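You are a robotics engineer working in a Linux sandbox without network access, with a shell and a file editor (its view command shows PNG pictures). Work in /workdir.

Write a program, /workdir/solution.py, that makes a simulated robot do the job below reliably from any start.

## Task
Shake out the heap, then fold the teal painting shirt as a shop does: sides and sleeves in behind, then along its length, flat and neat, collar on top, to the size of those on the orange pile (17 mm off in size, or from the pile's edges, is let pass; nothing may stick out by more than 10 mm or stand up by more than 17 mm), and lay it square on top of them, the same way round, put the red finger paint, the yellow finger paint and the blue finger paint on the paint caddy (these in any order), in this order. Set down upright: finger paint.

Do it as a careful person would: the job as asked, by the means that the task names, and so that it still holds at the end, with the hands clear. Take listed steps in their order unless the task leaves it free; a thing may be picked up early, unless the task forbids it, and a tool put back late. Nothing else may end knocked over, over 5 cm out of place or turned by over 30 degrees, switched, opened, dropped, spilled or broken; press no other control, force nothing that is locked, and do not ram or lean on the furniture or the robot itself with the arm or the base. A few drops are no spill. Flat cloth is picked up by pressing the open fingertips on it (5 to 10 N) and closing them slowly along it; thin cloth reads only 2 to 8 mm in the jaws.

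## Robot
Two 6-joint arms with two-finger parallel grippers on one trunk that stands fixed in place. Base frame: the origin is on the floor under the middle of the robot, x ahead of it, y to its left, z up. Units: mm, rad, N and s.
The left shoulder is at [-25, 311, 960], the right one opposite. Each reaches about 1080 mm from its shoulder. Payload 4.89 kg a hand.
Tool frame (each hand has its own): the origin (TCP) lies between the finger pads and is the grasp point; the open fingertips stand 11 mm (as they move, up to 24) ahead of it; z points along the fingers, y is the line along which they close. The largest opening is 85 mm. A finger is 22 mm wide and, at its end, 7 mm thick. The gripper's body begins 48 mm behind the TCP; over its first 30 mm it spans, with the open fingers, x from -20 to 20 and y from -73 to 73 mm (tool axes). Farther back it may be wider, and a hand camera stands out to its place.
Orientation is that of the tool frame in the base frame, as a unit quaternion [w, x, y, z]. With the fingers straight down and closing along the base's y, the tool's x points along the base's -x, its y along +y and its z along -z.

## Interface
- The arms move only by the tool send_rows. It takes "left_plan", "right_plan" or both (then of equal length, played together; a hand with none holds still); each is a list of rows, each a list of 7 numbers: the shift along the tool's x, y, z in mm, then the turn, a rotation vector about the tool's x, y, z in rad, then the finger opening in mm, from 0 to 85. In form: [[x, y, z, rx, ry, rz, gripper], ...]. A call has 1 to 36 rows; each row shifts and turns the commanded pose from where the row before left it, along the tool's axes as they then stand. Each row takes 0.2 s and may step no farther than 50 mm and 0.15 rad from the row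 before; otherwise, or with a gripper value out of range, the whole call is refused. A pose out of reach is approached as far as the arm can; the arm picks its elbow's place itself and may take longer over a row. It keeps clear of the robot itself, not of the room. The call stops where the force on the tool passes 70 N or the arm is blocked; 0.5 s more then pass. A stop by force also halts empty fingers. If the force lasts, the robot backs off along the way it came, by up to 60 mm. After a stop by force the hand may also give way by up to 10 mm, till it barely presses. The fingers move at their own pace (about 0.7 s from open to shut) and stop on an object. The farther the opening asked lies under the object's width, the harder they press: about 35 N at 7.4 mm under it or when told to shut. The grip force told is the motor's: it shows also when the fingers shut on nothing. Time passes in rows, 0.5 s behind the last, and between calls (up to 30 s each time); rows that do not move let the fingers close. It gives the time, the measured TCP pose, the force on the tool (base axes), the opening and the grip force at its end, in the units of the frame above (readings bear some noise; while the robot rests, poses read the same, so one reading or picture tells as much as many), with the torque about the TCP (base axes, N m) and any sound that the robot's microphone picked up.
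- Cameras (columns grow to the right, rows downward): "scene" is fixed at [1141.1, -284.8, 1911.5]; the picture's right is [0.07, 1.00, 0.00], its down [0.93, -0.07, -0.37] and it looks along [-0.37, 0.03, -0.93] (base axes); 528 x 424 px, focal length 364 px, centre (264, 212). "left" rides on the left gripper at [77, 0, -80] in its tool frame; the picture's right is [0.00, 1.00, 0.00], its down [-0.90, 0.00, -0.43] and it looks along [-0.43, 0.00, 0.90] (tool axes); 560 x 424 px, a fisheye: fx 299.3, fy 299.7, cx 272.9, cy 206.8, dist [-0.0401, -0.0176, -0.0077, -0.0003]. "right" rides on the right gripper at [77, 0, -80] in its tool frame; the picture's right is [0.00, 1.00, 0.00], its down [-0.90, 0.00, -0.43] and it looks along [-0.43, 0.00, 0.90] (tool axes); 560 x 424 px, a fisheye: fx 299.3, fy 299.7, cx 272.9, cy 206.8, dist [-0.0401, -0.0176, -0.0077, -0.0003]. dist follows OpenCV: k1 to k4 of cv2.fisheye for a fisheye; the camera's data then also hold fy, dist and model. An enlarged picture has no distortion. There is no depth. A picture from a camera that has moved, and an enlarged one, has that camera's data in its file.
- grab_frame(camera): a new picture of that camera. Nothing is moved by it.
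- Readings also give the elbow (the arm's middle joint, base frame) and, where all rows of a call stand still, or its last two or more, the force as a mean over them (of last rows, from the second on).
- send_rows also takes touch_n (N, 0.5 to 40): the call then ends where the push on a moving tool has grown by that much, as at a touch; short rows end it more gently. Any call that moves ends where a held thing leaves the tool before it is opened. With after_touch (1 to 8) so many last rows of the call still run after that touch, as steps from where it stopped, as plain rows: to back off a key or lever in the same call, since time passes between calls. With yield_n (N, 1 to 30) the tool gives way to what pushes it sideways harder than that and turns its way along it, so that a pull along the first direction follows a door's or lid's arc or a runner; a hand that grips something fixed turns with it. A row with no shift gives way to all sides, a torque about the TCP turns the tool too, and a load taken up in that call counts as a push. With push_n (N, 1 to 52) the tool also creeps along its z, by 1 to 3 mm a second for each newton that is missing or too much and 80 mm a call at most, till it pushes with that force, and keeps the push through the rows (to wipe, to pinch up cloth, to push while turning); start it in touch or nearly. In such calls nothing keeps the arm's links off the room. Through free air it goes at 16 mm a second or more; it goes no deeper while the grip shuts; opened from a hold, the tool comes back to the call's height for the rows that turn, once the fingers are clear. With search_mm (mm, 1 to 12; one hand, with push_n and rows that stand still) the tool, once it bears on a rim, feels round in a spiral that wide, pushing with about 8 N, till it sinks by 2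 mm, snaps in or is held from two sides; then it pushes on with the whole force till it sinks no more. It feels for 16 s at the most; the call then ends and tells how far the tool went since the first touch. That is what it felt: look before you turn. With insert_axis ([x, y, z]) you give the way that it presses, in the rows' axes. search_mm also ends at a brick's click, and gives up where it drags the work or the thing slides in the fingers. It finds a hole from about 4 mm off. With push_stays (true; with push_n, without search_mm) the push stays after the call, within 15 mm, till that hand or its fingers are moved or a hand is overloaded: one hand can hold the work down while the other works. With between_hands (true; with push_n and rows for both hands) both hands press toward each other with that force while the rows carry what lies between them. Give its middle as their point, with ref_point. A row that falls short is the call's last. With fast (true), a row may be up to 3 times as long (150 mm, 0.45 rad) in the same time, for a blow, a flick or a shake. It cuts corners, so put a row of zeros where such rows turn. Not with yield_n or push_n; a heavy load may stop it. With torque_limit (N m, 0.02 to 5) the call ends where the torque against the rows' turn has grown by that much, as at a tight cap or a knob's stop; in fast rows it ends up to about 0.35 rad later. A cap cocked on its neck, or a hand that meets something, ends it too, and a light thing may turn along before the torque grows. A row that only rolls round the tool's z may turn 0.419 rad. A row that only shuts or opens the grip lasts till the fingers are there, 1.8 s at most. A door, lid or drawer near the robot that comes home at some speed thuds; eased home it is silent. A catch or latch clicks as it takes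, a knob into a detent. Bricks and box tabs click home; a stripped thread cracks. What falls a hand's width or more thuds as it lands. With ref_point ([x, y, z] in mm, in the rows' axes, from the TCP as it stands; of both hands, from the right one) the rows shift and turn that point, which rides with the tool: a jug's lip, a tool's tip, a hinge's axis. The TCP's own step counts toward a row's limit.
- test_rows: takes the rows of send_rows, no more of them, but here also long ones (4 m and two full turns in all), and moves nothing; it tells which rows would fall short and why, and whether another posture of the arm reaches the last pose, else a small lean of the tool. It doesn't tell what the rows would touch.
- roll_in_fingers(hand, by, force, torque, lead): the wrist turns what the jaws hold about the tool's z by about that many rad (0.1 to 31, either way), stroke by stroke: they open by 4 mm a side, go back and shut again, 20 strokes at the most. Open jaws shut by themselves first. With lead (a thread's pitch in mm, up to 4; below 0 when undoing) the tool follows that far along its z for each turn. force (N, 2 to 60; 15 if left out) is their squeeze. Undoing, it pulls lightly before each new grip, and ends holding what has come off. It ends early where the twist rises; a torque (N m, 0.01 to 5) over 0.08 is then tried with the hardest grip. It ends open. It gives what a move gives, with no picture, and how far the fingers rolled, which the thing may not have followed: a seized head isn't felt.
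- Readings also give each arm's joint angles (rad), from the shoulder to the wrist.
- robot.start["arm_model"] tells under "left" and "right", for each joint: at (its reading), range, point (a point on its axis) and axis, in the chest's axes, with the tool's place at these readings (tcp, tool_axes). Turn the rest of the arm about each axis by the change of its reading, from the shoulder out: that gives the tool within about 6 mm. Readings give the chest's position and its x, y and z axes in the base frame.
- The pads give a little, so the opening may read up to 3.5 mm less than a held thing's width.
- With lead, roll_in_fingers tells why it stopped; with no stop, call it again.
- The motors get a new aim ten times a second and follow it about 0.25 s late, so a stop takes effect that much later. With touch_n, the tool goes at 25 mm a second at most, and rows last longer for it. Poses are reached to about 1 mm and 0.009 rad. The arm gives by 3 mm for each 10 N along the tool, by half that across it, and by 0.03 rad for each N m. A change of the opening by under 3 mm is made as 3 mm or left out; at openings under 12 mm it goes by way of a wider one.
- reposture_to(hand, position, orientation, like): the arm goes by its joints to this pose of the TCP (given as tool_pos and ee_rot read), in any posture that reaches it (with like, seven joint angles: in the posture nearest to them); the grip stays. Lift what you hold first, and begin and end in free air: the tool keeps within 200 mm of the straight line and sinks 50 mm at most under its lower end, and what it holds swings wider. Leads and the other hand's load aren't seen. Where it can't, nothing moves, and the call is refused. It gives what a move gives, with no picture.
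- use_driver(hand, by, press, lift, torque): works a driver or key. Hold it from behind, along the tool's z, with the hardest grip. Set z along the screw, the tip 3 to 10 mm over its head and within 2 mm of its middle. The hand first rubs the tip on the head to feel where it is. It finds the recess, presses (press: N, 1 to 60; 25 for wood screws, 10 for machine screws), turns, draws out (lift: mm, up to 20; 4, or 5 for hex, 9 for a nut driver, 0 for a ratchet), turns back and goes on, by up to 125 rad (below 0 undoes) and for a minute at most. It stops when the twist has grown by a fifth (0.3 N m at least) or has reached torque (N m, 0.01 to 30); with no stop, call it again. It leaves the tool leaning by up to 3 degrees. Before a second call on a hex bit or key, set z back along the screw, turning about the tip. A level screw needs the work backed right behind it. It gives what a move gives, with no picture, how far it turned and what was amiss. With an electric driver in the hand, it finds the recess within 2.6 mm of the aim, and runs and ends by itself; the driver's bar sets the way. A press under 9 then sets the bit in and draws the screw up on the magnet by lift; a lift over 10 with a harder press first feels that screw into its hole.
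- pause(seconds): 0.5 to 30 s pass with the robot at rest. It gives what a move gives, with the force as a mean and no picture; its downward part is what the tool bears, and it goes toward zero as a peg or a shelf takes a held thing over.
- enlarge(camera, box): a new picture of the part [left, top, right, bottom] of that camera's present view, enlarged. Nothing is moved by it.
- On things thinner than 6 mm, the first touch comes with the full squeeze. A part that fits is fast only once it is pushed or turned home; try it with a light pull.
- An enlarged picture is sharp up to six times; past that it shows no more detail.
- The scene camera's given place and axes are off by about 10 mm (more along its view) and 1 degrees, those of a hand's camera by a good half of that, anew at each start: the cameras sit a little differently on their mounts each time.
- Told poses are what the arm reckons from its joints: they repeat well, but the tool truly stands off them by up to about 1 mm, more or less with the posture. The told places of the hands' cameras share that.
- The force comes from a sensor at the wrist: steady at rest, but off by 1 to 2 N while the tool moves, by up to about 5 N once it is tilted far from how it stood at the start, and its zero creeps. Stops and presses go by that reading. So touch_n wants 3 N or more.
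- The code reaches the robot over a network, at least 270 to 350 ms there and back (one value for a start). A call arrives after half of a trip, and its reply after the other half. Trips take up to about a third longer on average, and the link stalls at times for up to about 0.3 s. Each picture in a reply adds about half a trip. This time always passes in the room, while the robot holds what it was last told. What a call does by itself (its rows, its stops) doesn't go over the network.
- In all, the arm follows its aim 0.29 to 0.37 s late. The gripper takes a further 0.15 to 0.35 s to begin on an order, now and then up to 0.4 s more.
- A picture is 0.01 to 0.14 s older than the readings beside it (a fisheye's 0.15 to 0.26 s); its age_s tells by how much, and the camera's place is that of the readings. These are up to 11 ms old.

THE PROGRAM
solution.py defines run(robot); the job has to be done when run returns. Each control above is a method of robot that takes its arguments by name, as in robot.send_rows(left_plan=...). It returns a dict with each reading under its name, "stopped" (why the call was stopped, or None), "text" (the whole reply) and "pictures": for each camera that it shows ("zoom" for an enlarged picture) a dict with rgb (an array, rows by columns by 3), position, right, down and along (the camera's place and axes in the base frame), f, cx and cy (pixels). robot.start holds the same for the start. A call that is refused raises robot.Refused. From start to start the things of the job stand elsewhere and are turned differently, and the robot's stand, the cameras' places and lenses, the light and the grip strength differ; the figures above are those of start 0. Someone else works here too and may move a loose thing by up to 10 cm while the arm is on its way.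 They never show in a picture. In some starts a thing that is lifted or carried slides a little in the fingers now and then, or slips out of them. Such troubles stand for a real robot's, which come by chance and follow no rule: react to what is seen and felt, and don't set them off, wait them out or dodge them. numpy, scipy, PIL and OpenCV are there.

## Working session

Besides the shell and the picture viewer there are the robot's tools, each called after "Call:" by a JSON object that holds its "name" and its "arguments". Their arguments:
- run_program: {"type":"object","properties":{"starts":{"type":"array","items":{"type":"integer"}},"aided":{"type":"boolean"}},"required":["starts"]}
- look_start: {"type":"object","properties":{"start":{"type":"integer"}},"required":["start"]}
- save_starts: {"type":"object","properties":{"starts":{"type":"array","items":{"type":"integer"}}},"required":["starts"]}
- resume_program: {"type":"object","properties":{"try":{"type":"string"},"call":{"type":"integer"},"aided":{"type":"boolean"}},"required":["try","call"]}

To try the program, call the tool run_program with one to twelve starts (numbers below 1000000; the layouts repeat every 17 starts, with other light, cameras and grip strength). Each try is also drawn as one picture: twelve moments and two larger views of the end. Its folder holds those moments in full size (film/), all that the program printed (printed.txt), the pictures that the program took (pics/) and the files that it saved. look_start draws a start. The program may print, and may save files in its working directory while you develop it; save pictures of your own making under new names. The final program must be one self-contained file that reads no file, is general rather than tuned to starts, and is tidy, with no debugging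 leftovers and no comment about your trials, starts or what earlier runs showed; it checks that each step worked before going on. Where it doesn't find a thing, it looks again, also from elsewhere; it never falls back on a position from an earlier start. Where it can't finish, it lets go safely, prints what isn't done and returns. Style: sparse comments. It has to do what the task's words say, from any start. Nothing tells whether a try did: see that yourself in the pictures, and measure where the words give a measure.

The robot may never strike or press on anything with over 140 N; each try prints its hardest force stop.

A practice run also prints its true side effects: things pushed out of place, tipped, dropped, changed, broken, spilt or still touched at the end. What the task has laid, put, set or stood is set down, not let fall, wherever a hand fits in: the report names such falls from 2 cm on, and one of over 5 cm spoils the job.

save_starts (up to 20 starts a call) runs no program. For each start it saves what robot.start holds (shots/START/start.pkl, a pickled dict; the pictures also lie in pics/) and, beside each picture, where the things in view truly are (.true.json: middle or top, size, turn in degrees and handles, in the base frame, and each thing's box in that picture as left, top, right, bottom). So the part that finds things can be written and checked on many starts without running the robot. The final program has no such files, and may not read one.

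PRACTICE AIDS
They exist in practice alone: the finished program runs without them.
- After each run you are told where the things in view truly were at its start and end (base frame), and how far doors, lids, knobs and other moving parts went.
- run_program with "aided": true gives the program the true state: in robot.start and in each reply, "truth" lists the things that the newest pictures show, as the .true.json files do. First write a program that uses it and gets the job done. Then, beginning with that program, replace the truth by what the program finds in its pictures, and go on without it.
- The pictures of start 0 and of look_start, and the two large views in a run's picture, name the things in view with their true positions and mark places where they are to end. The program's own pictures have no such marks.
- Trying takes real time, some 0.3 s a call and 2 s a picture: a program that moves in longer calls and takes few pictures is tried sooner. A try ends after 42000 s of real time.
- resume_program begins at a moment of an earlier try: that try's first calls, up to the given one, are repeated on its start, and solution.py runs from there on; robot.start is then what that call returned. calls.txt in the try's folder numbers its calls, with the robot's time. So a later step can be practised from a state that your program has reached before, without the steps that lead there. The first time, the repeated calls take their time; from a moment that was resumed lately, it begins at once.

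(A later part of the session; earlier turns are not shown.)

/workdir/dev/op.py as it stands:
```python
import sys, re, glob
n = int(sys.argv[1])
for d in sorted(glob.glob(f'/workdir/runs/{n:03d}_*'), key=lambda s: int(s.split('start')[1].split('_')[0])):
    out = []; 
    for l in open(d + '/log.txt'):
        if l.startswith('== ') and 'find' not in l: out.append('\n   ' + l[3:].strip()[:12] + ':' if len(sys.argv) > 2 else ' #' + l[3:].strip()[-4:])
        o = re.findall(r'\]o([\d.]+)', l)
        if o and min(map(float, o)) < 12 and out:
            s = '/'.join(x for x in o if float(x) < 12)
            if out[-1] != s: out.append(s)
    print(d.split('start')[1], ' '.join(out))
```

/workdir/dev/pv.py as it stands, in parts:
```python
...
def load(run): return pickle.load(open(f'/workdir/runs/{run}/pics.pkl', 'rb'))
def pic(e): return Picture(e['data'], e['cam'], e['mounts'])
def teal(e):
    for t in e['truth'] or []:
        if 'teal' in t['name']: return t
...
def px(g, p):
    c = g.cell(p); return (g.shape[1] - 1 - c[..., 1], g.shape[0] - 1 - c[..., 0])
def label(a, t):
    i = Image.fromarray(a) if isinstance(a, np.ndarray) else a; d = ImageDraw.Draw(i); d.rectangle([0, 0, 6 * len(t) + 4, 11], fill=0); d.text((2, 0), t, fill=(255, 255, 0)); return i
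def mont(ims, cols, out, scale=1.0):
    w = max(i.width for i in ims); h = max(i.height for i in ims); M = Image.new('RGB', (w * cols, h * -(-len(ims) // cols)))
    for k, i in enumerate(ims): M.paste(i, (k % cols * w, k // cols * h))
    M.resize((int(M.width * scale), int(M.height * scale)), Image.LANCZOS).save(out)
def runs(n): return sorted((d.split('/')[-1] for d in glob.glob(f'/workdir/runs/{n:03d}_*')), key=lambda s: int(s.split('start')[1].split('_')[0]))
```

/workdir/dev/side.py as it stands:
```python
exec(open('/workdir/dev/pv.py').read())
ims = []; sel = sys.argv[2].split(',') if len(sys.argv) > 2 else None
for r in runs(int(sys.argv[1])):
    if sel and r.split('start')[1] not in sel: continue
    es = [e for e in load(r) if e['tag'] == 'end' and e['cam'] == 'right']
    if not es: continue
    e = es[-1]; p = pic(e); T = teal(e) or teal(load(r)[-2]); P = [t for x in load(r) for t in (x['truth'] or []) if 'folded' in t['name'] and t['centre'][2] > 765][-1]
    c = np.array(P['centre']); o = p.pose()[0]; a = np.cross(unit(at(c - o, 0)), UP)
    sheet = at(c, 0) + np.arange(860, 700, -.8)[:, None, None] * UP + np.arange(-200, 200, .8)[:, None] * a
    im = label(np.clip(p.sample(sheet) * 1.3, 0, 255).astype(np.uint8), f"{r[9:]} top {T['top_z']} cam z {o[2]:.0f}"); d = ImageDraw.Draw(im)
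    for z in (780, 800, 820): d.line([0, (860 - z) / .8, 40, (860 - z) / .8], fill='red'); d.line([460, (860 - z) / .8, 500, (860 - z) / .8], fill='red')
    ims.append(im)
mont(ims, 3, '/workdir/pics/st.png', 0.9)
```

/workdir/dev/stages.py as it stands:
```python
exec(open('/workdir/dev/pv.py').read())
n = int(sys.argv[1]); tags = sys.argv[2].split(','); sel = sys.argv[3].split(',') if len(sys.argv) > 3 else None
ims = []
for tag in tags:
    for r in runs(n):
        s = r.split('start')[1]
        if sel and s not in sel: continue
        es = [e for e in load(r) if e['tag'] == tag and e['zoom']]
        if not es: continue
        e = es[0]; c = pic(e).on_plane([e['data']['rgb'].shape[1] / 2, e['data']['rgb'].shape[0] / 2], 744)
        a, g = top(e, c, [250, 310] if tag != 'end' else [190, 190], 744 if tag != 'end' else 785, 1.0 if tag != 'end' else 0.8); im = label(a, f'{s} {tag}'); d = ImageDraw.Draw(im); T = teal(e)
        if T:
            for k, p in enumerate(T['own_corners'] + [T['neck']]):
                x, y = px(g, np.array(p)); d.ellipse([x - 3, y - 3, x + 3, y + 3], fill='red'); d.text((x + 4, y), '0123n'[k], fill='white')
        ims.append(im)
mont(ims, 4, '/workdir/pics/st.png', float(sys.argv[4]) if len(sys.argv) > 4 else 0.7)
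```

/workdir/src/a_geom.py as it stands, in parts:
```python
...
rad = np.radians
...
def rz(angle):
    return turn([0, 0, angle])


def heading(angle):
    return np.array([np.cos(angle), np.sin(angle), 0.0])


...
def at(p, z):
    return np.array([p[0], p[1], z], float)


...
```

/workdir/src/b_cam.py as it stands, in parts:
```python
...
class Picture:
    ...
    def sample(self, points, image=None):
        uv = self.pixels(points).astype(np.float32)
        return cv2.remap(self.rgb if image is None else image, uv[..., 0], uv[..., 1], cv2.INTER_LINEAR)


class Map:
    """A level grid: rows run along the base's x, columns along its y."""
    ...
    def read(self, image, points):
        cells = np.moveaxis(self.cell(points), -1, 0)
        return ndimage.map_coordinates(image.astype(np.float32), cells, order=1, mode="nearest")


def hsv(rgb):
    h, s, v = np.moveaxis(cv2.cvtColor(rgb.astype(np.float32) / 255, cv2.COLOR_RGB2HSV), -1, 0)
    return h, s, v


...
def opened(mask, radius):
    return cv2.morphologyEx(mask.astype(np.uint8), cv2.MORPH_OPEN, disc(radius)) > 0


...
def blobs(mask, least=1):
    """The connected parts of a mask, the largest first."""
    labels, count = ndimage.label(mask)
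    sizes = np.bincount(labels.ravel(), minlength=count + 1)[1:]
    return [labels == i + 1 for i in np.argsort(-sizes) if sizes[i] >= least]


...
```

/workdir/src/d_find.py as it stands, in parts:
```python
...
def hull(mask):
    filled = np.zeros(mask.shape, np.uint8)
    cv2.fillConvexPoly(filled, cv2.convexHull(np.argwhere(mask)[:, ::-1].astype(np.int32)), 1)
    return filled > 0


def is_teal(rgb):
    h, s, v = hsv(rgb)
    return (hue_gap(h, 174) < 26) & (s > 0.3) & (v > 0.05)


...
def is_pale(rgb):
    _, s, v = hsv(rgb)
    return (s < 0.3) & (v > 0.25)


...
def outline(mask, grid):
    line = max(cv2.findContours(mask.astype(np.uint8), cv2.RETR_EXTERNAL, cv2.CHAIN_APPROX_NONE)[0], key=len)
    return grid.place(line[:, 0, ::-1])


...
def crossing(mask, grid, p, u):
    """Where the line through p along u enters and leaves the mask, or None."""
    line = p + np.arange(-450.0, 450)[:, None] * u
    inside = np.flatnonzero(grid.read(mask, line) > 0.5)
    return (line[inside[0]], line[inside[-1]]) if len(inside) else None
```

Call:
{"name": "run_program", "arguments": {"starts": [102,103,104,105,106,107,108,109,110,112,113,116], "aided": true}}

```text
start 102: the program ran to its end; ended at 198 s after 74 calls; force stops 0; side effects: none; picture: runs/020_start102/film.png
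truly, at the start (base frame, mm): teal painting shirt middle [737.0, 237.0, 772.0], its own corners (two of the hem, then the upper outer ends) [[652.0, 223.0, 742.0], [729.0, 241.0, 741.0], [783.0, 137.0, 741.0], [681.0, 311.0, 741.0]], the middle of its top edge [826.0, 207.0, 742.0], 21% lying open; finger paint middle [767.0, -667.0, 772.0], turned -73.0 degrees; paint caddy middle [957.0, -681.0, 761.0], turned 20.0 degrees; finger paint middle [787.0, -749.0, 772.0], turned -73.0 degrees; finger paint middle [666.0, -760.0, 769.0], turned -111.0 degrees
truly, at the end (base frame, mm): teal painting shirt middle [884.0, -20.0, 794.0], its own corners (two of the hem, then the upper outer ends) [[938.0, 74.0, 742.0], [968.0, -70.0, 802.0], [928.0, -19.0, 795.0], [960.0, -12.0, 786.0]], the middle of its top edge [990.0, -29.0, 783.0], 29% lying open; finger paint middle [767.0, -667.0, 772.0], turned -73.0 degrees; paint caddy middle [957.0, -681.0, 761.0], turned 20.0 degrees; finger paint middle [787.0, -749.0, 772.0], turned -73.0 degrees; finger paint middle [666.0, -760.0, 769.0], turned -111.0 degrees; folded painting shirt middle [891.0, -37.0, 771.0], turned -90.0 degrees; folded painting shirt middle [902.0, -46.0, 750.0], turned -92.0 degrees

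start 103: the program ran to its end; ended at 196 s after 73 calls; force stops 0; side effects: none; picture: runs/020_start103/film.png
truly, at the start (base frame, mm): teal painting shirt middle [866.0, 495.0, 772.0], its own corners (two of the hem, then the upper outer ends) [[781.0, 479.0, 742.0], [858.0, 499.0, 741.0], [914.0, 396.0, 741.0], [809.0, 568.0, 741.0]], the middle of its top edge [956.0, 467.0, 742.0], 20% lying open; finger paint middle [833.0, -443.0, 772.0], turned -97.0 degrees; paint caddy middle [1002.0, -512.0, 761.0], turned -17.0 degrees; finger paint middle [825.0, -535.0, 772.0], turned -80.0 degrees; finger paint middle [757.0, -474.0, 772.0], turned -97.0 degrees
truly, at the end (base frame, mm): teal painting shirt middle [921.0, 203.0, 798.0], its own corners (two of the hem, then the upper outer ends) [[965.0, 292.0, 779.0], [988.0, 167.0, 785.0], [969.0, 234.0, 801.0], [991.0, 193.0, 799.0]], the middle of its top edge [1019.0, 186.0, 784.0], 27% lying open; finger paint middle [833.0, -443.0, 772.0], turned -97.0 degrees; paint caddy middle [1002.0, -512.0, 761.0], turned -17.0 degrees; finger paint middle [825.0, -535.0, 772.0], turned -80.0 degrees; finger paint middle [757.0, -474.0, 772.0], turned -97.0 degrees; folded painting shirt middle [926.0, 199.0, 771.0], turned -89.0 degrees; folded painting shirt middle [937.0, 191.0, 750.0], turned -92.0 degrees

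start 104: the program ran to its end; ended at 194 s after 74 calls; force stops 0; side effects: none; picture: runs/020_start104/film.png
truly, at the start (base frame, mm): teal painting shirt middle [747.0, 443.0, 772.0], its own corners (two of the hem, then the upper outer ends) [[660.0, 436.0, 742.0], [739.0, 448.0, 741.0], [785.0, 340.0, 741.0], [697.0, 522.0, 741.0]], the middle of its top edge [833.0, 407.0, 742.0], 21% lying open; finger paint middle [770.0, -502.0, 772.0], turned -99.0 degrees; paint caddy middle [947.0, -587.0, 761.0], turned -26.0 degrees; finger paint middle [768.0, -584.0, 772.0], turned 72.0 degrees; finger paint middle [692.0, -531.0, 772.0], turned -99.0 degrees; paint board middle [803.0, -550.0, 743.0], turned -99.0 degrees
truly, at the end (base frame, mm): teal painting shirt middle [907.0, 172.0, 796.0], its own corners (two of the hem, then the upper outer ends) [[957.0, 258.0, 795.0], [983.0, 131.0, 789.0], [964.0, 183.0, 798.0], [976.0, 171.0, 796.0]], the middle of its top edge [1016.0, 187.0, 783.0], 31% lying open; finger paint middle [770.0, -502.0, 772.0], turned -99.0 degrees; paint caddy middle [947.0, -587.0, 761.0], turned -26.0 degrees; finger paint middle [768.0, -584.0, 772.0], turned 72.0 degrees; finger paint middle [692.0, -531.0, 772.0], turned -99.0 degrees; folded painting shirt middle [908.0, 173.0, 771.0], turned -84.0 degrees; folded painting shirt middle [922.0, 170.0, 750.0], turned -87.0 degrees

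start 105: the program crashed; ended at 121 s after 47 calls; force stops 0; side effects: none; picture: runs/020_start105/film.png
truly, at the start (base frame, mm): teal painting shirt middle [861.0, 192.0, 772.0], its own corners (two of the hem, then the upper outer ends) [[777.0, 173.0, 742.0], [853.0, 195.0, 741.0], [914.0, 95.0, 741.0], [801.0, 263.0, 741.0]], the middle of its top edge [952.0, 168.0, 742.0], 20% lying open; finger paint middle [779.0, -731.0, 772.0], turned -67.0 degrees; paint caddy middle [933.0, -715.0, 761.0], turned 94.0 degrees; finger paint middle [807.0, -811.0, 772.0], turned -67.0 degrees; finger paint middle [726.0, -816.0, 772.0], turned 31.0 degrees; folded painting shirt middle [901.0, -95.0, 771.0], turned -97.0 degrees; folded painting shirt middle [910.0, -111.0, 750.0], turned -100.0 degrees
truly, at the end (base frame, mm): teal painting shirt middle [840.0, -270.0, 757.0], its own corners (two of the hem, then the upper outer ends) [[992.0, -404.0, 749.0], [893.0, -122.0, 796.0], [775.0, -105.0, 761.0], [759.0, -463.0, 741.0]], the middle of its top edge [694.0, -273.0, 742.0], 59% lying open; finger paint middle [779.0, -731.0, 772.0], turned -67.0 degrees; paint caddy middle [933.0, -715.0, 761.0], turned 94.0 degrees; finger paint middle [807.0, -811.0, 772.0], turned -67.0 degrees; finger paint middle [726.0, -816.0, 772.0], turned 31.0 degrees; paint board middle [833.0, -754.0, 743.0], turned -67.0 degrees; folded painting shirt middle [901.0, -95.0, 771.0], turned -97.0 degrees; folded painting shirt middle [910.0, -111.0, 750.0], turned -100.0 degrees
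Traceback (most recent call last):
  File "solution.py", line 1087, in run
    for name in STEPS[1:]: getattr(s, name)()
                           ~~~~~~~~~~~~~~~~^^
  File "solution.py", line 1052, in f
    try: r = _f(self, *a, **k)
             ~~^^^^^^^^^^^^^^^
  File "solution.py", line 943, in fold_sides
    shoulder = crossing(mask, grid, right + (FOLD_LINE - 55) * across, np.cross(UP, across))[0]
               ~~~~~~~~~~~~~~~~~~~~~~~~~~~~~~~~~~~~~~~~~~~~~~~~~~~~~~~~~~~~~~~~~~~~~~~~~~~~~^^^
TypeError: 'NoneType' object is not subscriptable

start 106: the program crashed; ended at 24 s after 17 calls; force stops 0; side effects: none; picture: runs/020_start106/film.png
truly, at the start (base frame, mm): teal painting shirt middle [735.0, 435.0, 772.0], its own corners (two of the hem, then the upper outer ends) [[650.0, 420.0, 742.0], [727.0, 438.0, 741.0], [783.0, 335.0, 741.0], [678.0, 509.0, 741.0]], the middle of its top edge [824.0, 406.0, 742.0], 21% lying open; finger paint middle [741.0, -501.0, 772.0], turned -84.0 degrees; paint caddy middle [944.0, -533.0, 760.0], turned 70.0 degrees; finger paint middle [744.0, -585.0, 772.0], turned -84.0 degrees; finger paint middle [673.0, -548.0, 772.0], turned -84.0 degrees; paint board middle [785.0, -539.0, 743.0], turned -84.0 degrees
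truly, at the end (base frame, mm): teal painting shirt middle [735.0, 435.0, 772.0], its own corners (two of the hem, then the upper outer ends) [[650.0, 420.0, 742.0], [727.0, 438.0, 741.0], [783.0, 335.0, 741.0], [678.0, 509.0, 741.0]], the middle of its top edge [824.0, 406.0, 742.0], 21% lying open; finger paint middle [741.0, -501.0, 772.0], turned -84.0 degrees; paint caddy middle [944.0, -533.0, 760.0], turned 70.0 degrees; finger paint middle [744.0, -585.0, 772.0], turned -84.0 degrees; finger paint middle [673.0, -548.0, 772.0], turned -84.0 degrees; folded painting shirt middle [924.0, 181.0, 771.0], turned -81.0 degrees; folded painting shirt middle [938.0, 180.0, 750.0], turned -84.0 degrees
Traceback (most recent call last):
  File "solution.py", line 1087, in run
    for name in STEPS[1:]: getattr(s, name)()
                           ~~~~~~~~~~~~~~~~^^
  File "solution.py", line 1052, in f
    try: r = _f(self, *a, **k)
             ~~^^^^^^^^^^^^^^^
  File "solution.py", line 851, in hang_by_cuff
    rim = outline(mask, grid)
  File "solution.py", line 530, in outline
    line = max(cv2.findContours(mask.astype(np.uint8), cv2.RETR_EXTERNAL, cv2.CHAIN_APPROX_NONE)[0], key=len)
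                                ^^^^^^^^^^^
AttributeError: 'NoneType' object has no attribute 'astype'

start 107: the program ran to its end; ended at 195 s after 73 calls; force stops 0; side effects: none; picture: runs/020_start107/film.png
truly, at the start (base frame, mm): teal painting shirt middle [789.0, 138.0, 772.0], its own corners (two of the hem, then the upper outer ends) [[702.0, 131.0, 742.0], [781.0, 143.0, 741.0], [828.0, 35.0, 741.0], [738.0, 217.0, 741.0]], the middle of its top edge [876.0, 103.0, 742.0], 21% lying open; finger paint middle [776.0, -796.0, 772.0], turned -80.0 degrees; paint caddy middle [929.0, -868.0, 761.0], turned -69.0 degrees; finger paint middle [773.0, -866.0, 772.0], turned -163.0 degrees; finger paint middle [595.0, -793.0, 759.0], turned 88.0 degrees; folded painting shirt middle [837.0, -130.0, 771.0], turned -61.0 degrees; folded painting shirt middle [849.0, -136.0, 750.0], turned -64.0 degrees
truly, at the end (base frame, mm): teal painting shirt middle [824.0, -134.0, 800.0], its own corners (two of the hem, then the upper outer ends) [[904.0, -118.0, 783.0], [913.0, -137.0, 786.0], [870.0, -94.0, 799.0], [862.0, -126.0, 805.0]], the middle of its top edge [908.0, -47.0, 787.0], 27% lying open; finger paint middle [776.0, -796.0, 772.0], turned -80.0 degrees; paint caddy middle [929.0, -868.0, 761.0], turned -69.0 degrees; finger paint middle [773.0, -866.0, 772.0], turned -163.0 degrees; finger paint middle [595.0, -793.0, 759.0], turned 88.0 degrees; folded painting shirt middle [837.0, -130.0, 771.0], turned -61.0 degrees; folded painting shirt middle [849.0, -136.0, 750.0], turned -64.0 degrees

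start 108: the program crashed; ended at 116 s after 47 calls; force stops 0; side effects: none; picture: runs/020_start108/film.png
truly, at the start (base frame, mm): teal painting shirt middle [748.0, 143.0, 772.0], its own corners (two of the hem, then the upper outer ends) [[663.0, 130.0, 742.0], [740.0, 147.0, 741.0], [793.0, 42.0, 741.0], [694.0, 218.0, 741.0]], the middle of its top edge [837.0, 112.0, 742.0], 20% lying open; finger paint middle [736.0, -816.0, 772.0], turned -80.0 degrees; paint caddy middle [917.0, -851.0, 761.0], turned 50.0 degrees; finger paint middle [746.0, -899.0, 772.0], turned -80.0 degrees; finger paint middle [643.0, -857.0, 772.0], turned -31.0 degrees; folded painting shirt middle [897.0, -111.0, 771.0], turned -79.0 degrees
truly, at the end (base frame, mm): teal painting shirt middle [787.0, -311.0, 753.0], its own corners (two of the hem, then the upper outer ends) [[984.0, -365.0, 761.0], [781.0, -172.0, 816.0], [755.0, -122.0, 751.0], [718.0, -519.0, 741.0]], the middle of its top edge [647.0, -320.0, 744.0], 60% lying open; finger paint middle [736.0, -816.0, 772.0], turned -80.0 degrees; paint caddy middle [917.0, -851.0, 761.0], turned 50.0 degrees; finger paint middle [746.0, -899.0, 772.0], turned -80.0 degrees; finger paint middle [643.0, -857.0, 772.0], turned -31.0 degrees; paint board middle [783.0, -850.0, 743.0], turned -80.0 degrees; folded painting shirt middle [893.0, -110.0, 771.0], turned -79.0 degrees
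Traceback (most recent call last):
  File "solution.py", line 1087, in run
    for name in STEPS[1:]: getattr(s, name)()
                           ~~~~~~~~~~~~~~~~^^
  File "solution.py", line 1052, in f
    try: r = _f(self, *a, **k)
             ~~^^^^^^^^^^^^^^^
  File "solution.py", line 943, in fold_sides
    shoulder = crossing(mask, grid, right + (FOLD_LINE - 55) * across, np.cross(UP, across))[0]
               ~~~~~~~~~~~~~~~~~~~~~~~~~~~~~~~~~~~~~~~~~~~~~~~~~~~~~~~~~~~~~~~~~~~~~~~~~~~~~^^^
TypeError: 'NoneType' object is not subscriptable

start 109: the program ran to its end; ended at 200 s after 75 calls; force stops 0; side effects: none; picture: runs/020_start109/film.png
truly, at the start (base frame, mm): teal painting shirt middle [791.0, 491.0, 772.0], its own corners (two of the hem, then the upper outer ends) [[707.0, 469.0, 742.0], [783.0, 494.0, 741.0], [847.0, 396.0, 741.0], [728.0, 560.0, 741.0]], the middle of its top edge [883.0, 470.0, 742.0], 20% lying open; finger paint middle [820.0, -420.0, 772.0], turned 118.0 degrees; paint caddy middle [992.0, -460.0, 761.0], turned -66.0 degrees; finger paint middle [828.0, -525.0, 772.0], turned 102.0 degrees; finger paint middle [718.0, -490.0, 772.0], turned 100.0 degrees; paint board middle [861.0, -464.0, 743.0], turned -75.0 degrees
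truly, at the end (base frame, mm): teal painting shirt middle [895.0, 204.0, 799.0], its own corners (two of the hem, then the upper outer ends) [[943.0, 290.0, 787.0], [968.0, 179.0, 787.0], [941.0, 236.0, 796.0], [969.0, 218.0, 791.0]], the middle of its top edge [995.0, 226.0, 783.0], 29% lying open; finger paint middle [820.0, -420.0, 772.0], turned 118.0 degrees; paint caddy middle [992.0, -460.0, 761.0], turned -66.0 degrees; finger paint middle [828.0, -525.0, 772.0], turned 102.0 degrees; finger paint middle [718.0, -490.0, 772.0], turned 100.0 degrees; folded painting shirt middle [903.0, 204.0, 771.0], turned -76.0 degrees; folded painting shirt middle [916.0, 205.0, 750.0], turned -79.0 degrees

start 110: the program ran to its end; ended at 233 s after 82 calls; force stops 0; side effects: none; picture: runs/020_start110/film.png
truly, at the start (base frame, mm): teal painting shirt middle [802.0, 238.0, 772.0], its own corners (two of the hem, then the upper outer ends) [[716.0, 232.0, 742.0], [794.0, 243.0, 741.0], [839.0, 135.0, 741.0], [753.0, 318.0, 741.0]], the middle of its top edge [888.0, 201.0, 742.0], 21% lying open; finger paint middle [736.0, -733.0, 772.0], turned -7.0 degrees; paint caddy middle [873.0, -754.0, 761.0], turned -126.0 degrees; finger paint middle [725.0, -792.0, 772.0], turned -92.0 degrees; finger paint middle [649.0, -728.0, 772.0], turned 156.0 degrees; folded painting shirt middle [872.0, -14.0, 771.0], turned -101.0 degrees; folded painting shirt middle [880.0, -27.0, 750.0], turned -104.0 degrees
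truly, at the end (base frame, mm): teal painting shirt middle [866.0, -24.0, 800.0], its own corners (two of the hem, then the upper outer ends) [[923.0, -29.0, 785.0], [939.0, -52.0, 783.0], [954.0, -21.0, 783.0], [928.0, -43.0, 802.0]], the middle of its top edge [982.0, -30.0, 783.0], 27% lying open; finger paint middle [736.0, -733.0, 772.0], turned -7.0 degrees; paint caddy middle [873.0, -754.0, 761.0], turned -126.0 degrees; finger paint middle [725.0, -792.0, 772.0], turned -92.0 degrees; finger paint middle [649.0, -728.0, 772.0], turned 156.0 degrees; folded painting shirt middle [873.0, -14.0, 771.0], turned -101.0 degrees; folded painting shirt middle [881.0, -28.0, 750.0], turned -104.0 degrees

start 112: the program ran to its end; ended at 200 s after 76 calls; force stops 0; side effects: none; picture: runs/020_start112/film.png
truly, at the start (base frame, mm): teal painting shirt middle [850.0, 389.0, 772.0], its own corners (two of the hem, then the upper outer ends) [[765.0, 371.0, 742.0], [841.0, 392.0, 741.0], [901.0, 291.0, 741.0], [790.0, 461.0, 741.0]], the middle of its top edge [940.0, 363.0, 742.0], 21% lying open; finger paint middle [819.0, -537.0, 772.0], turned -110.0 degrees; paint caddy middle [911.0, -600.0, 761.0], turned -121.0 degrees; finger paint middle [786.0, -614.0, 772.0], turned -110.0 degrees; finger paint middle [699.0, -552.0, 772.0], turned 154.0 degrees; paint board middle [843.0, -590.0, 743.0], turned -110.0 degrees
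truly, at the end (base frame, mm): teal painting shirt middle [895.0, 128.0, 797.0], its own corners (two of the hem, then the upper outer ends) [[973.0, 182.0, 785.0], [963.0, 63.0, 792.0], [946.0, 143.0, 794.0], [965.0, 123.0, 783.0]], the middle of its top edge [1005.0, 108.0, 783.0], 30% lying open; finger paint middle [819.0, -537.0, 772.0], turned -110.0 degrees; paint caddy middle [911.0, -600.0, 761.0], turned -121.0 degrees; finger paint middle [786.0, -614.0, 772.0], turned -110.0 degrees; finger paint middle [699.0, -552.0, 772.0], turned 154.0 degrees; folded painting shirt middle [899.0, 122.0, 771.0], turned -99.0 degrees; folded painting shirt middle [908.0, 108.0, 750.0], turned -102.0 degrees

start 113: the program ran to its end; ended at 205 s after 76 calls; force stops 0; side effects: none; picture: runs/020_start113/film.png
truly, at the start (base frame, mm): teal painting shirt middle [817.0, 239.0, 772.0], its own corners (two of the hem, then the upper outer ends) [[734.0, 215.0, 742.0], [808.0, 242.0, 741.0], [875.0, 145.0, 741.0], [752.0, 306.0, 741.0]], the middle of its top edge [909.0, 220.0, 742.0], 20% lying open; finger paint middle [752.0, -688.0, 772.0], turned -82.0 degrees; paint caddy middle [954.0, -719.0, 761.0], turned -12.0 degrees; finger paint middle [780.0, -766.0, 772.0], turned 47.0 degrees; finger paint middle [606.0, -757.0, 760.0], turned -91.0 degrees; folded painting shirt middle [837.0, -50.0, 771.0], turned -105.0 degrees; folded painting shirt middle [844.0, -62.0, 750.0], turned -107.0 degrees
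truly, at the end (base frame, mm): teal painting shirt middle [839.0, -40.0, 796.0], its own corners (two of the hem, then the upper outer ends) [[905.0, 40.0, 770.0], [909.0, -126.0, 786.0], [889.0, -10.0, 802.0], [910.0, -62.0, 785.0]], the middle of its top edge [947.0, -70.0, 780.0], 29% lying open; finger paint middle [752.0, -688.0, 772.0], turned -82.0 degrees; paint caddy middle [954.0, -719.0, 761.0], turned -12.0 degrees; finger paint middle [780.0, -766.0, 772.0], turned 47.0 degrees; finger paint middle [606.0, -757.0, 760.0], turned -91.0 degrees; folded painting shirt middle [832.0, -49.0, 771.0], turned -106.0 degrees; folded painting shirt middle [841.0, -60.0, 750.0], turned -108.0 degrees

start 116: the program ran to its end; ended at 203 s after 75 calls; force stops 0; side effects: none; picture: runs/020_start116/film.png
truly, at the start (base frame, mm): teal painting shirt middle [787.0, 341.0, 772.0], its own corners (two of the hem, then the upper outer ends) [[703.0, 322.0, 742.0], [779.0, 344.0, 741.0], [839.0, 243.0, 741.0], [728.0, 412.0, 741.0]], the middle of its top edge [878.0, 316.0, 742.0], 21% lying open; finger paint middle [757.0, -604.0, 772.0], turned 29.0 degrees; paint caddy middle [925.0, -622.0, 761.0], turned -106.0 degrees; finger paint middle [756.0, -699.0, 772.0], turned -81.0 degrees; finger paint middle [683.0, -666.0, 772.0], turned -81.0 degrees; paint board middle [794.0, -650.0, 743.0], turned -81.0 degrees
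truly, at the end (base frame, mm): teal painting shirt middle [884.0, 73.0, 797.0], its own corners (two of the hem, then the upper outer ends) [[973.0, 147.0, 790.0], [936.0, 12.0, 799.0], [945.0, 93.0, 794.0], [949.0, 39.0, 797.0]], the middle of its top edge [988.0, 47.0, 783.0], 29% lying open; finger paint middle [757.0, -604.0, 772.0], turned 29.0 degrees; paint caddy middle [925.0, -622.0, 761.0], turned -106.0 degrees; finger paint middle [756.0, -699.0, 772.0], turned -81.0 degrees; finger paint middle [683.0, -666.0, 772.0], turned -81.0 degrees; folded painting shirt middle [885.0, 71.0, 771.0], turned -105.0 degrees; folded painting shirt middle [892.0, 60.0, 750.0], turned -108.0 degrees
```

```bash
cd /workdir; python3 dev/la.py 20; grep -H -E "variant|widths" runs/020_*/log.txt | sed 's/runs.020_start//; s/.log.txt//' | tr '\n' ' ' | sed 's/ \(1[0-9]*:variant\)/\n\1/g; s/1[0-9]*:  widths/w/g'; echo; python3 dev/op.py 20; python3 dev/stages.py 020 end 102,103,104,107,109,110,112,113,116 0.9
```

```text
102 lineA: neck 85 along 29 hem [-74, 239] tips [289, -127] len 226 | near [-5, 11, 24, 36, 45] w [173, 167, 169, 175, 176] h0 h1 t2 t3 n [86, 167, 26, 117, 65] top 774.0
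103 lineA: neck 88 along 32 hem [-69, 249] tips [300, -121] len 233 | near [1, 11, 23, 32, 42] w [167, 165, 165, 168, 162] h0 h1 t2 t3 n [37, 124, 7, 112, 79] top 770.0
104 lineA: neck 84 along 25 hem [-71, 241] tips [284, -122] len 228 | near [19, 24, 23, 22, 27] w [179, 177, 181, 183, 179] h0 h1 t2 t3 n [34, 128, 38, 125, 89] top 771.0
107 lineA: neck 90 along 25 hem [-65, 221] tips [274, -114] len 250 | near [8, 18, 26, 32, 35] w [151, 154, 157, 159, 151] h0 h1 t2 t3 n [64, 83, 22, 97, 70] top 779.0
109 lineA: neck 86 along 28 hem [-70, 245] tips [256, -126] len 233 | near [-5, 3, 11, 17, 22] w [172, 168, 167, 169, 171] h0 h1 t2 t3 n [70, 146, 24, 135, 74] top 773.0
110 lineA: neck 91 along 40 hem [-69, 239] tips [285, -94] len 255 | near [7, 18, 12, 8, 7] w [164, 150, 153, 153, 142] h0 h1 t2 t3 n [41, 26, 7, 102, 66] top 784.0
112 lineA: neck 87 along 20 hem [-77, 244] tips [295, -119] len 224 | near [-3, 5, 13, 20, 26] w [170, 168, 169, 168, 165] h0 h1 t2 t3 n [69, 147, 17, 99, 72] top 768.0
113 lineA: neck 89 along 27 hem [-73, 246] tips [250, -126] len 216 | near [2, 17, 24, 31, 37] w [164, 154, 159, 167, 169] h0 h1 t2 t3 n [53, 137, 6, 102, 60] top 771.0
116 lineA: neck 88 along 30 hem [-69, 250] tips [291, -100] len 218 | near [1, 1, 1, 1, 3] w [168, 168, 169, 168, 161] h0 h1 t2 t3 n [36, 95, 24, 120, 76] top 771.0
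102:variant 0 comb 25 fold 50 20 arc False w [154. 168.] pulls [39. 12.] w [163. 178.] pulls [17.  0.] w [165. 178.] pulls [0. 0.]
103:variant 1 comb 25 fold 58 28 arc True w [158. 170.] pulls [31.  8.] w [163. 171.] pulls [22.  5.] w [164. 172.] pulls [4. 3.]
104:variant 2 comb 25 fold 50 36 arc True w [158. 169.] pulls [32. 10.] w [174. 168.] pulls [ 1. 12.] w [171. 174.] pulls [6. 0.]
105:variant 3 comb 0 fold 58 20 arc False
106:variant 4 comb 0 fold 50 28 arc True
107:variant 5 comb 0 fold 58 36 arc False w [149. 161.] pulls [50. 27.] w [160. 171.] pulls [7. 6.]
108:variant 6 comb 25 fold 50 20 arc False
109:variant 7 comb 25 fold 58 28 arc True w [152. 164.] pulls [45. 20.] w [161. 168.] pulls [12. 13.] w [164. 172.] pulls [0. 4.]
110:variant 8 comb 25 fold 50 36 arc False w [155. 151.] pulls [37. 46.] w [168. 152.] pulls [13. 11.] w [166. 151.] pulls [7. 0.]
112:variant 9 comb 0 fold 58 20 arc True w [156. 169.] pulls [36. 10.] w [165. 168.] pulls [18. 12.] w [163. 170.] pulls [3. 8.]
113:variant 10 comb 0 fold 50 28 arc True w [149. 164.] pulls [51. 19.] w [152. 174.] pulls [6. 0.]
116:variant 11 comb 0 fold 58 36 arc False w [151. 166.] pulls [47. 15.] w [170. 164.] pulls [ 9. 20.] w [169. 165.] pulls [ 2. 17.] 
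102  #rvey  #cuff 2.7 2.4  #cuff 4.5  #read 2.4/4.5  #over 5.7/4.5 3.3/3.9  #ides 3.3/3.9 3.3/3.6 3.6 3.3/3.6  #pile 4.8/5.7 4.8/5.1 4.5/5.1
103  #rvey  #cuff 4.4 2.8  #cuff 3.7  #read 2.8/3.7  #over 3.9/6.0 3.9/4.8  #ides 3.7/3.9 3.2/2.8 2.3 2.8/2.3  #pile 7.1/6.4 5.5/5.5
104  #rvey  #cuff 3.5  #cuff 3.5  #read 3.2/3.5  #over 5.2/3.5 4.1/3.5  #ides 4.3/4.3 4.1/3.5 3.5 3.5/3.2  #pile 7.5/7.2 6.4/6.1 6.1/6.1
105  #rvey  #cuff 4.4 3.6  #cuff 3.6  #read 3.6/3.6  #over 5.2/4.4 3.2/4.0  #ides
106  #rvey  #cuff
107  #rvey  #cuff 4.0 3.2  #cuff 3.5  #read 2.9/3.5  #over 3.2/3.5  #ides 3.5/4.0 3.5/2.9 2.9 3.2/2.9  #pile 5.1/8.0 4.8/6.7 4.5/6.4
108  #rvey  #cuff 4.4 4.1  #cuff 3.2  #read 4.1/3.2  #over 4.1/5.6 3.6/4.8  #ides
109  #rvey  #cuff 4.5 3.9  #cuff 4.5  #read 3.6/3.9  #over 4.5/4.5 3.9/3.9  #ides 3.9/3.1 3.6/2.8 2.5 3.6/2.5  #pile 6.4/6.4 5.9/5.6
110  #rvey  #cuff 4.5 3.9  #cuff 3.6  #read 3.9/3.6  #over 3.9/3.6  #ides 3.6/4.5 3.3/2.1 2.1 3.3/2.1  #pile 3.6/6.3 3.9 3.6/4.8
112  #rvey  #cuff 4.5 2.9  #cuff 3.2  #read 2.4/3.2  #over 3.5/3.5  #ides 3.2/6.1 3.2/4.0 4.0 3.2/3.5  #pile 6.1/6.7 5.1/6.4
113  #rvey  #cuff 5.1 4.4  #cuff 4.8  #read 4.1/4.8  #over 6.8/5.1 5.1/4.8  #ides 2.7/3.7 3.1 3.1/2.4 2.4 3.1/2.4  #pile 5.1/5.4 4.4/4.8
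116  #rvey  #cuff 4.8 2.9  #cuff 4.4  #read 2.9/4.4  #over 4.8/6.0 4.0/3.6  #ides 3.6/4.0 3.2/3.6 3.6 2.9/3.2  #pile 6.4/7.2 5.2/6.0
```

View /workdir/pics/st.png

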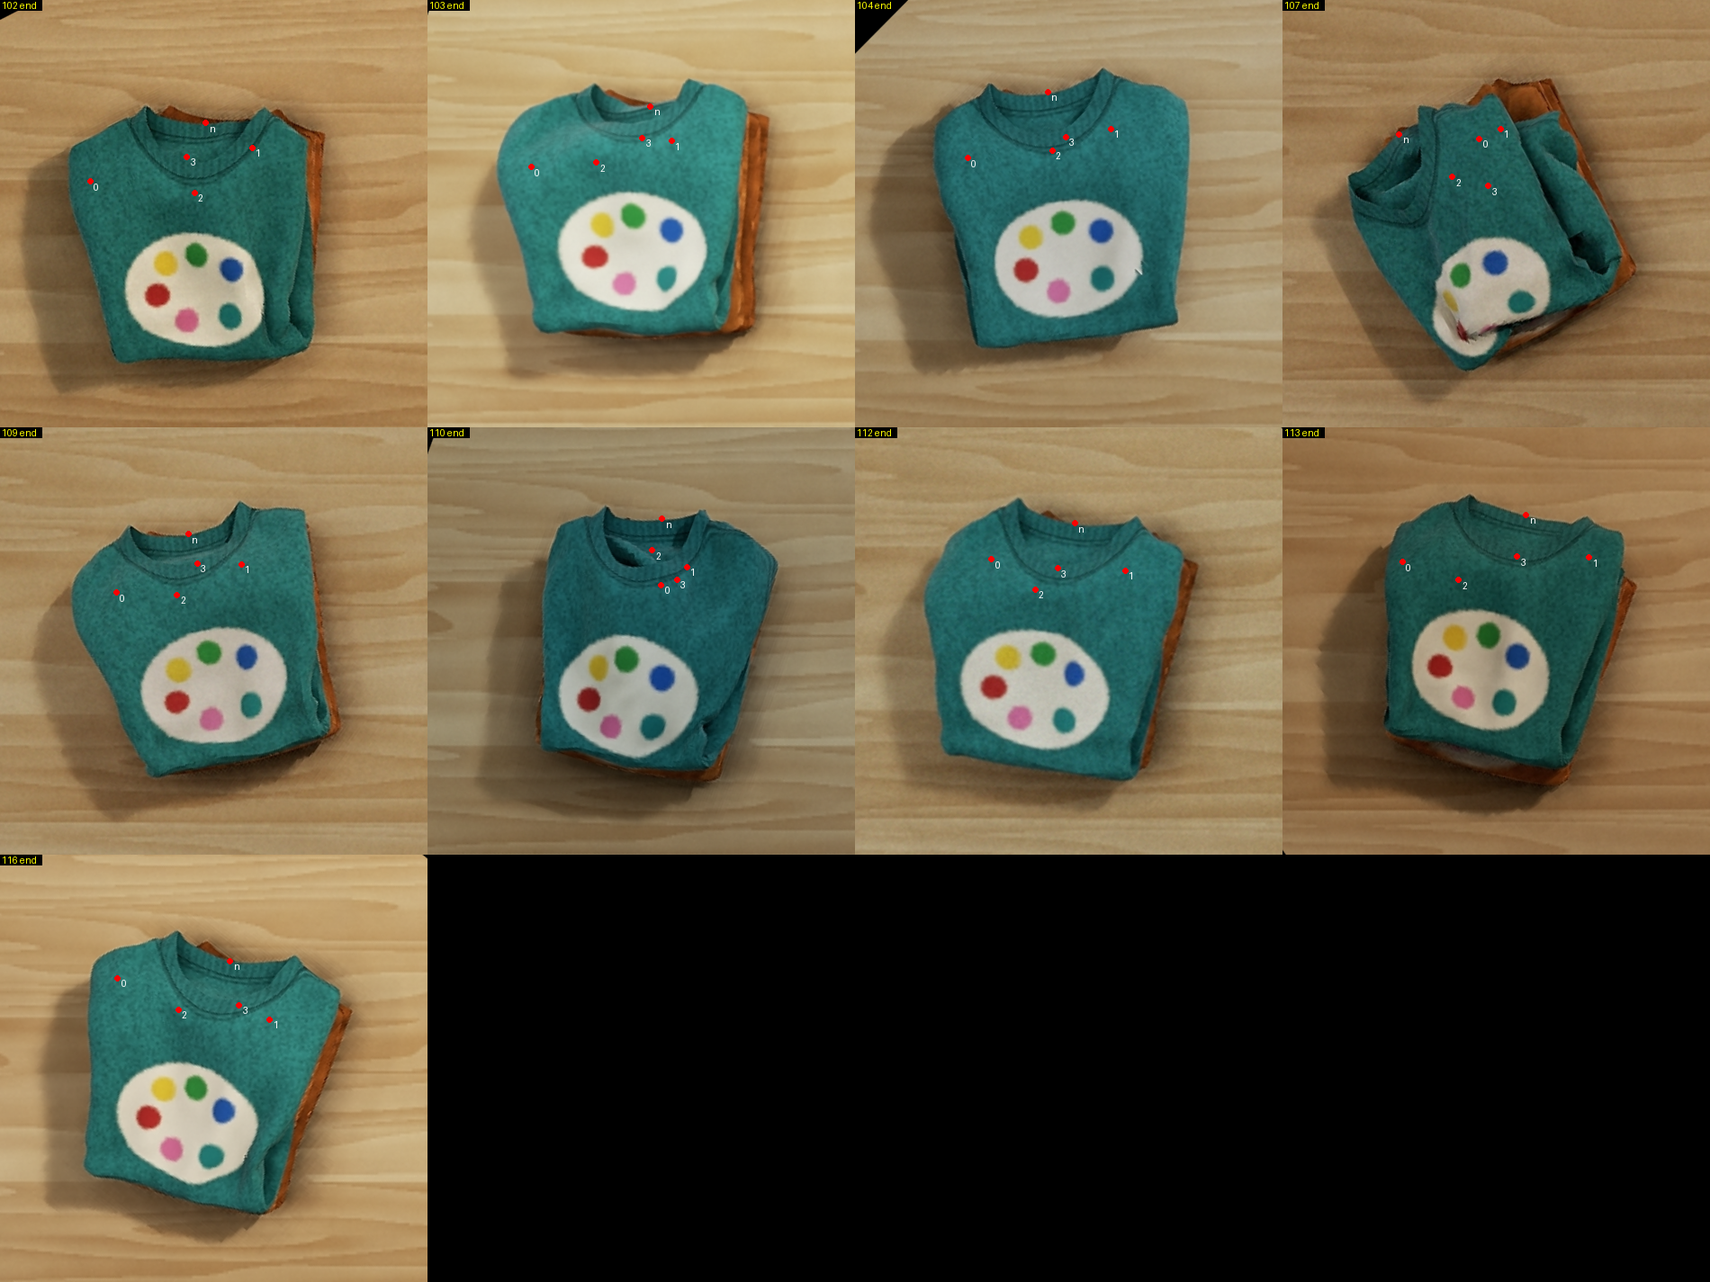

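```bash
cd /workdir && cat > dev/pk2.py <<'EOF'
exec(open('/workdir/dev/pv.py').read())
n = int(sys.argv[1]); ims = []; sel = sys.argv[2].split(',') if len(sys.argv) > 2 and sys.argv[2] != '-' else None
for r in runs(n):
    if sel and r.split('start')[1] not in sel: continue
    E = load(r); es = [e for e in E if e['tag'] == 'end' and e['zoom']]
    if not es: continue
    e = es[-1]; T = teal(e); P = [t for x in E for t in (x['truth'] or []) if 'folded' in t['name'] and t['centre'][2] > 765][-1]
    c = at(P['centre'], 786); yaw = [v for k, v in P.items() if 'turn' in k or 'yaw' in k][0]; Rz = rz(rad(yaw + 90))
    g = Map([0, 0], [150, 140], 0, 0.8); rgb = pic(e).sample(g.points @ Rz.T + c)
    m = ndimage.binary_fill_holes(blobs(opened(is_teal(rgb) | is_pale(rgb) & (hsv(rgb)[2] > .6) & hull(blobs(opened(is_teal(rgb), 2))[0]), 2))[0]); O = outline(m, g)
    X = [crossing(m, g, np.array([x, 0, 0.]), heading(np.pi / 2)) for x in (-85, -40, 10, 60)]
    C = (np.array(T['own_corners'] + [T['neck']]) - c) @ Rz
    print(r[9:], f"x {O[:,0].min():.0f}..{O[:,0].max():.0f} y {O[:,1].min():.0f}..{O[:,1].max():.0f} size {np.ptp(O[:,0]):.0f}x{np.ptp(O[:,1]):.0f} L", [x and round(x[1][1]) for x in X], 'R', [x and round(x[0][1]) for x in X], 'top', T['top_z'], 'h0 h1 n', *[(round(a), round(b), round(z + 786)) for a, b, z in C[[0, 1, 4]]])
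    im = label(rgb[::-1, ::-1].copy(), f"{r[9:]} top {T['top_z']}"); d = ImageDraw.Draw(im)
    d.rectangle([*px(g, np.array([114.5, 94.5])), *px(g, np.array([-114.5, -94.5]))], outline='yellow')
    ims.append(im)
mont(ims, 4 if len(ims) > 10 else 5, '/workdir/pics/st.png', 1.0)
EOF
python3 dev/pk2.py 20; python3 dev/side.py 20; cp pics/st.png pics/st2.png;  python3 dev/stages.py 020 fold_onto_pile 102,103,104,107,109,110,113,116 0.7
```

```text
102 x -113..112 y -86..130 size 226x216 L [94, 105, 121, 129] R [-85, -85, -83, -79] top 819.0 h0 h1 n (47, 111, 742) (77, -33, 802) (99, 8, 783)
103 x -109..115 y -99..122 size 224x221 L [91, 99, 115, 117] R [-81, -85, -89, -95] top 826.0 h0 h1 n (41, 92, 779) (61, -33, 785) (93, -15, 784)
104 x -112..124 y -118..110 size 236x227 L [92, 95, 102, 109] R [-89, -100, -109, -117] top 819.0 h0 h1 n (58, 79, 795) (70, -50, 789) (109, 3, 783)
107 x -112..114 y -94..111 size 226x205 L [95, 104, 111, 107] R [-81, -87, -89, -57] top 831.0 h0 h1 n (64, -22, 783) (63, -43, 786) (102, 38, 787)
109 x -112..112 y -104..115 size 223x219 L [89, 97, 108, 113] R [-82, -84, -93, -101] top 824.0 h0 h1 n (60, 74, 787) (57, -40, 787) (95, -1, 783)
110 x -112..123 y -102..97 size 234x198 L [77, 82, 93, 97] R [-83, -94, -93, -100] top 832.0 h0 h1 n (52, -5, 785) (72, -25, 783) (110, 5, 783)
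112 x -113..120 y -97..123 size 233x220 L [91, 103, 121, 113] R [-86, -91, -89, -96] top 826.0 h0 h1 n (64, 71, 785) (72, -48, 792) (107, 3, 783)
113 x -103..128 y -90..118 size 230x208 L [81, 94, 110, 118] R [-83, -89, -89, -86] top 823.0 h0 h1 n (46, 106, 770) (95, -53, 786) (116, 12, 780)
116 x -108..124 y -98..118 size 233x217 L [84, 91, 107, 118] R [-89, -89, -89, -95] top 826.0 h0 h1 n (65, 96, 790) (65, -44, 799) (106, 3, 783)
```

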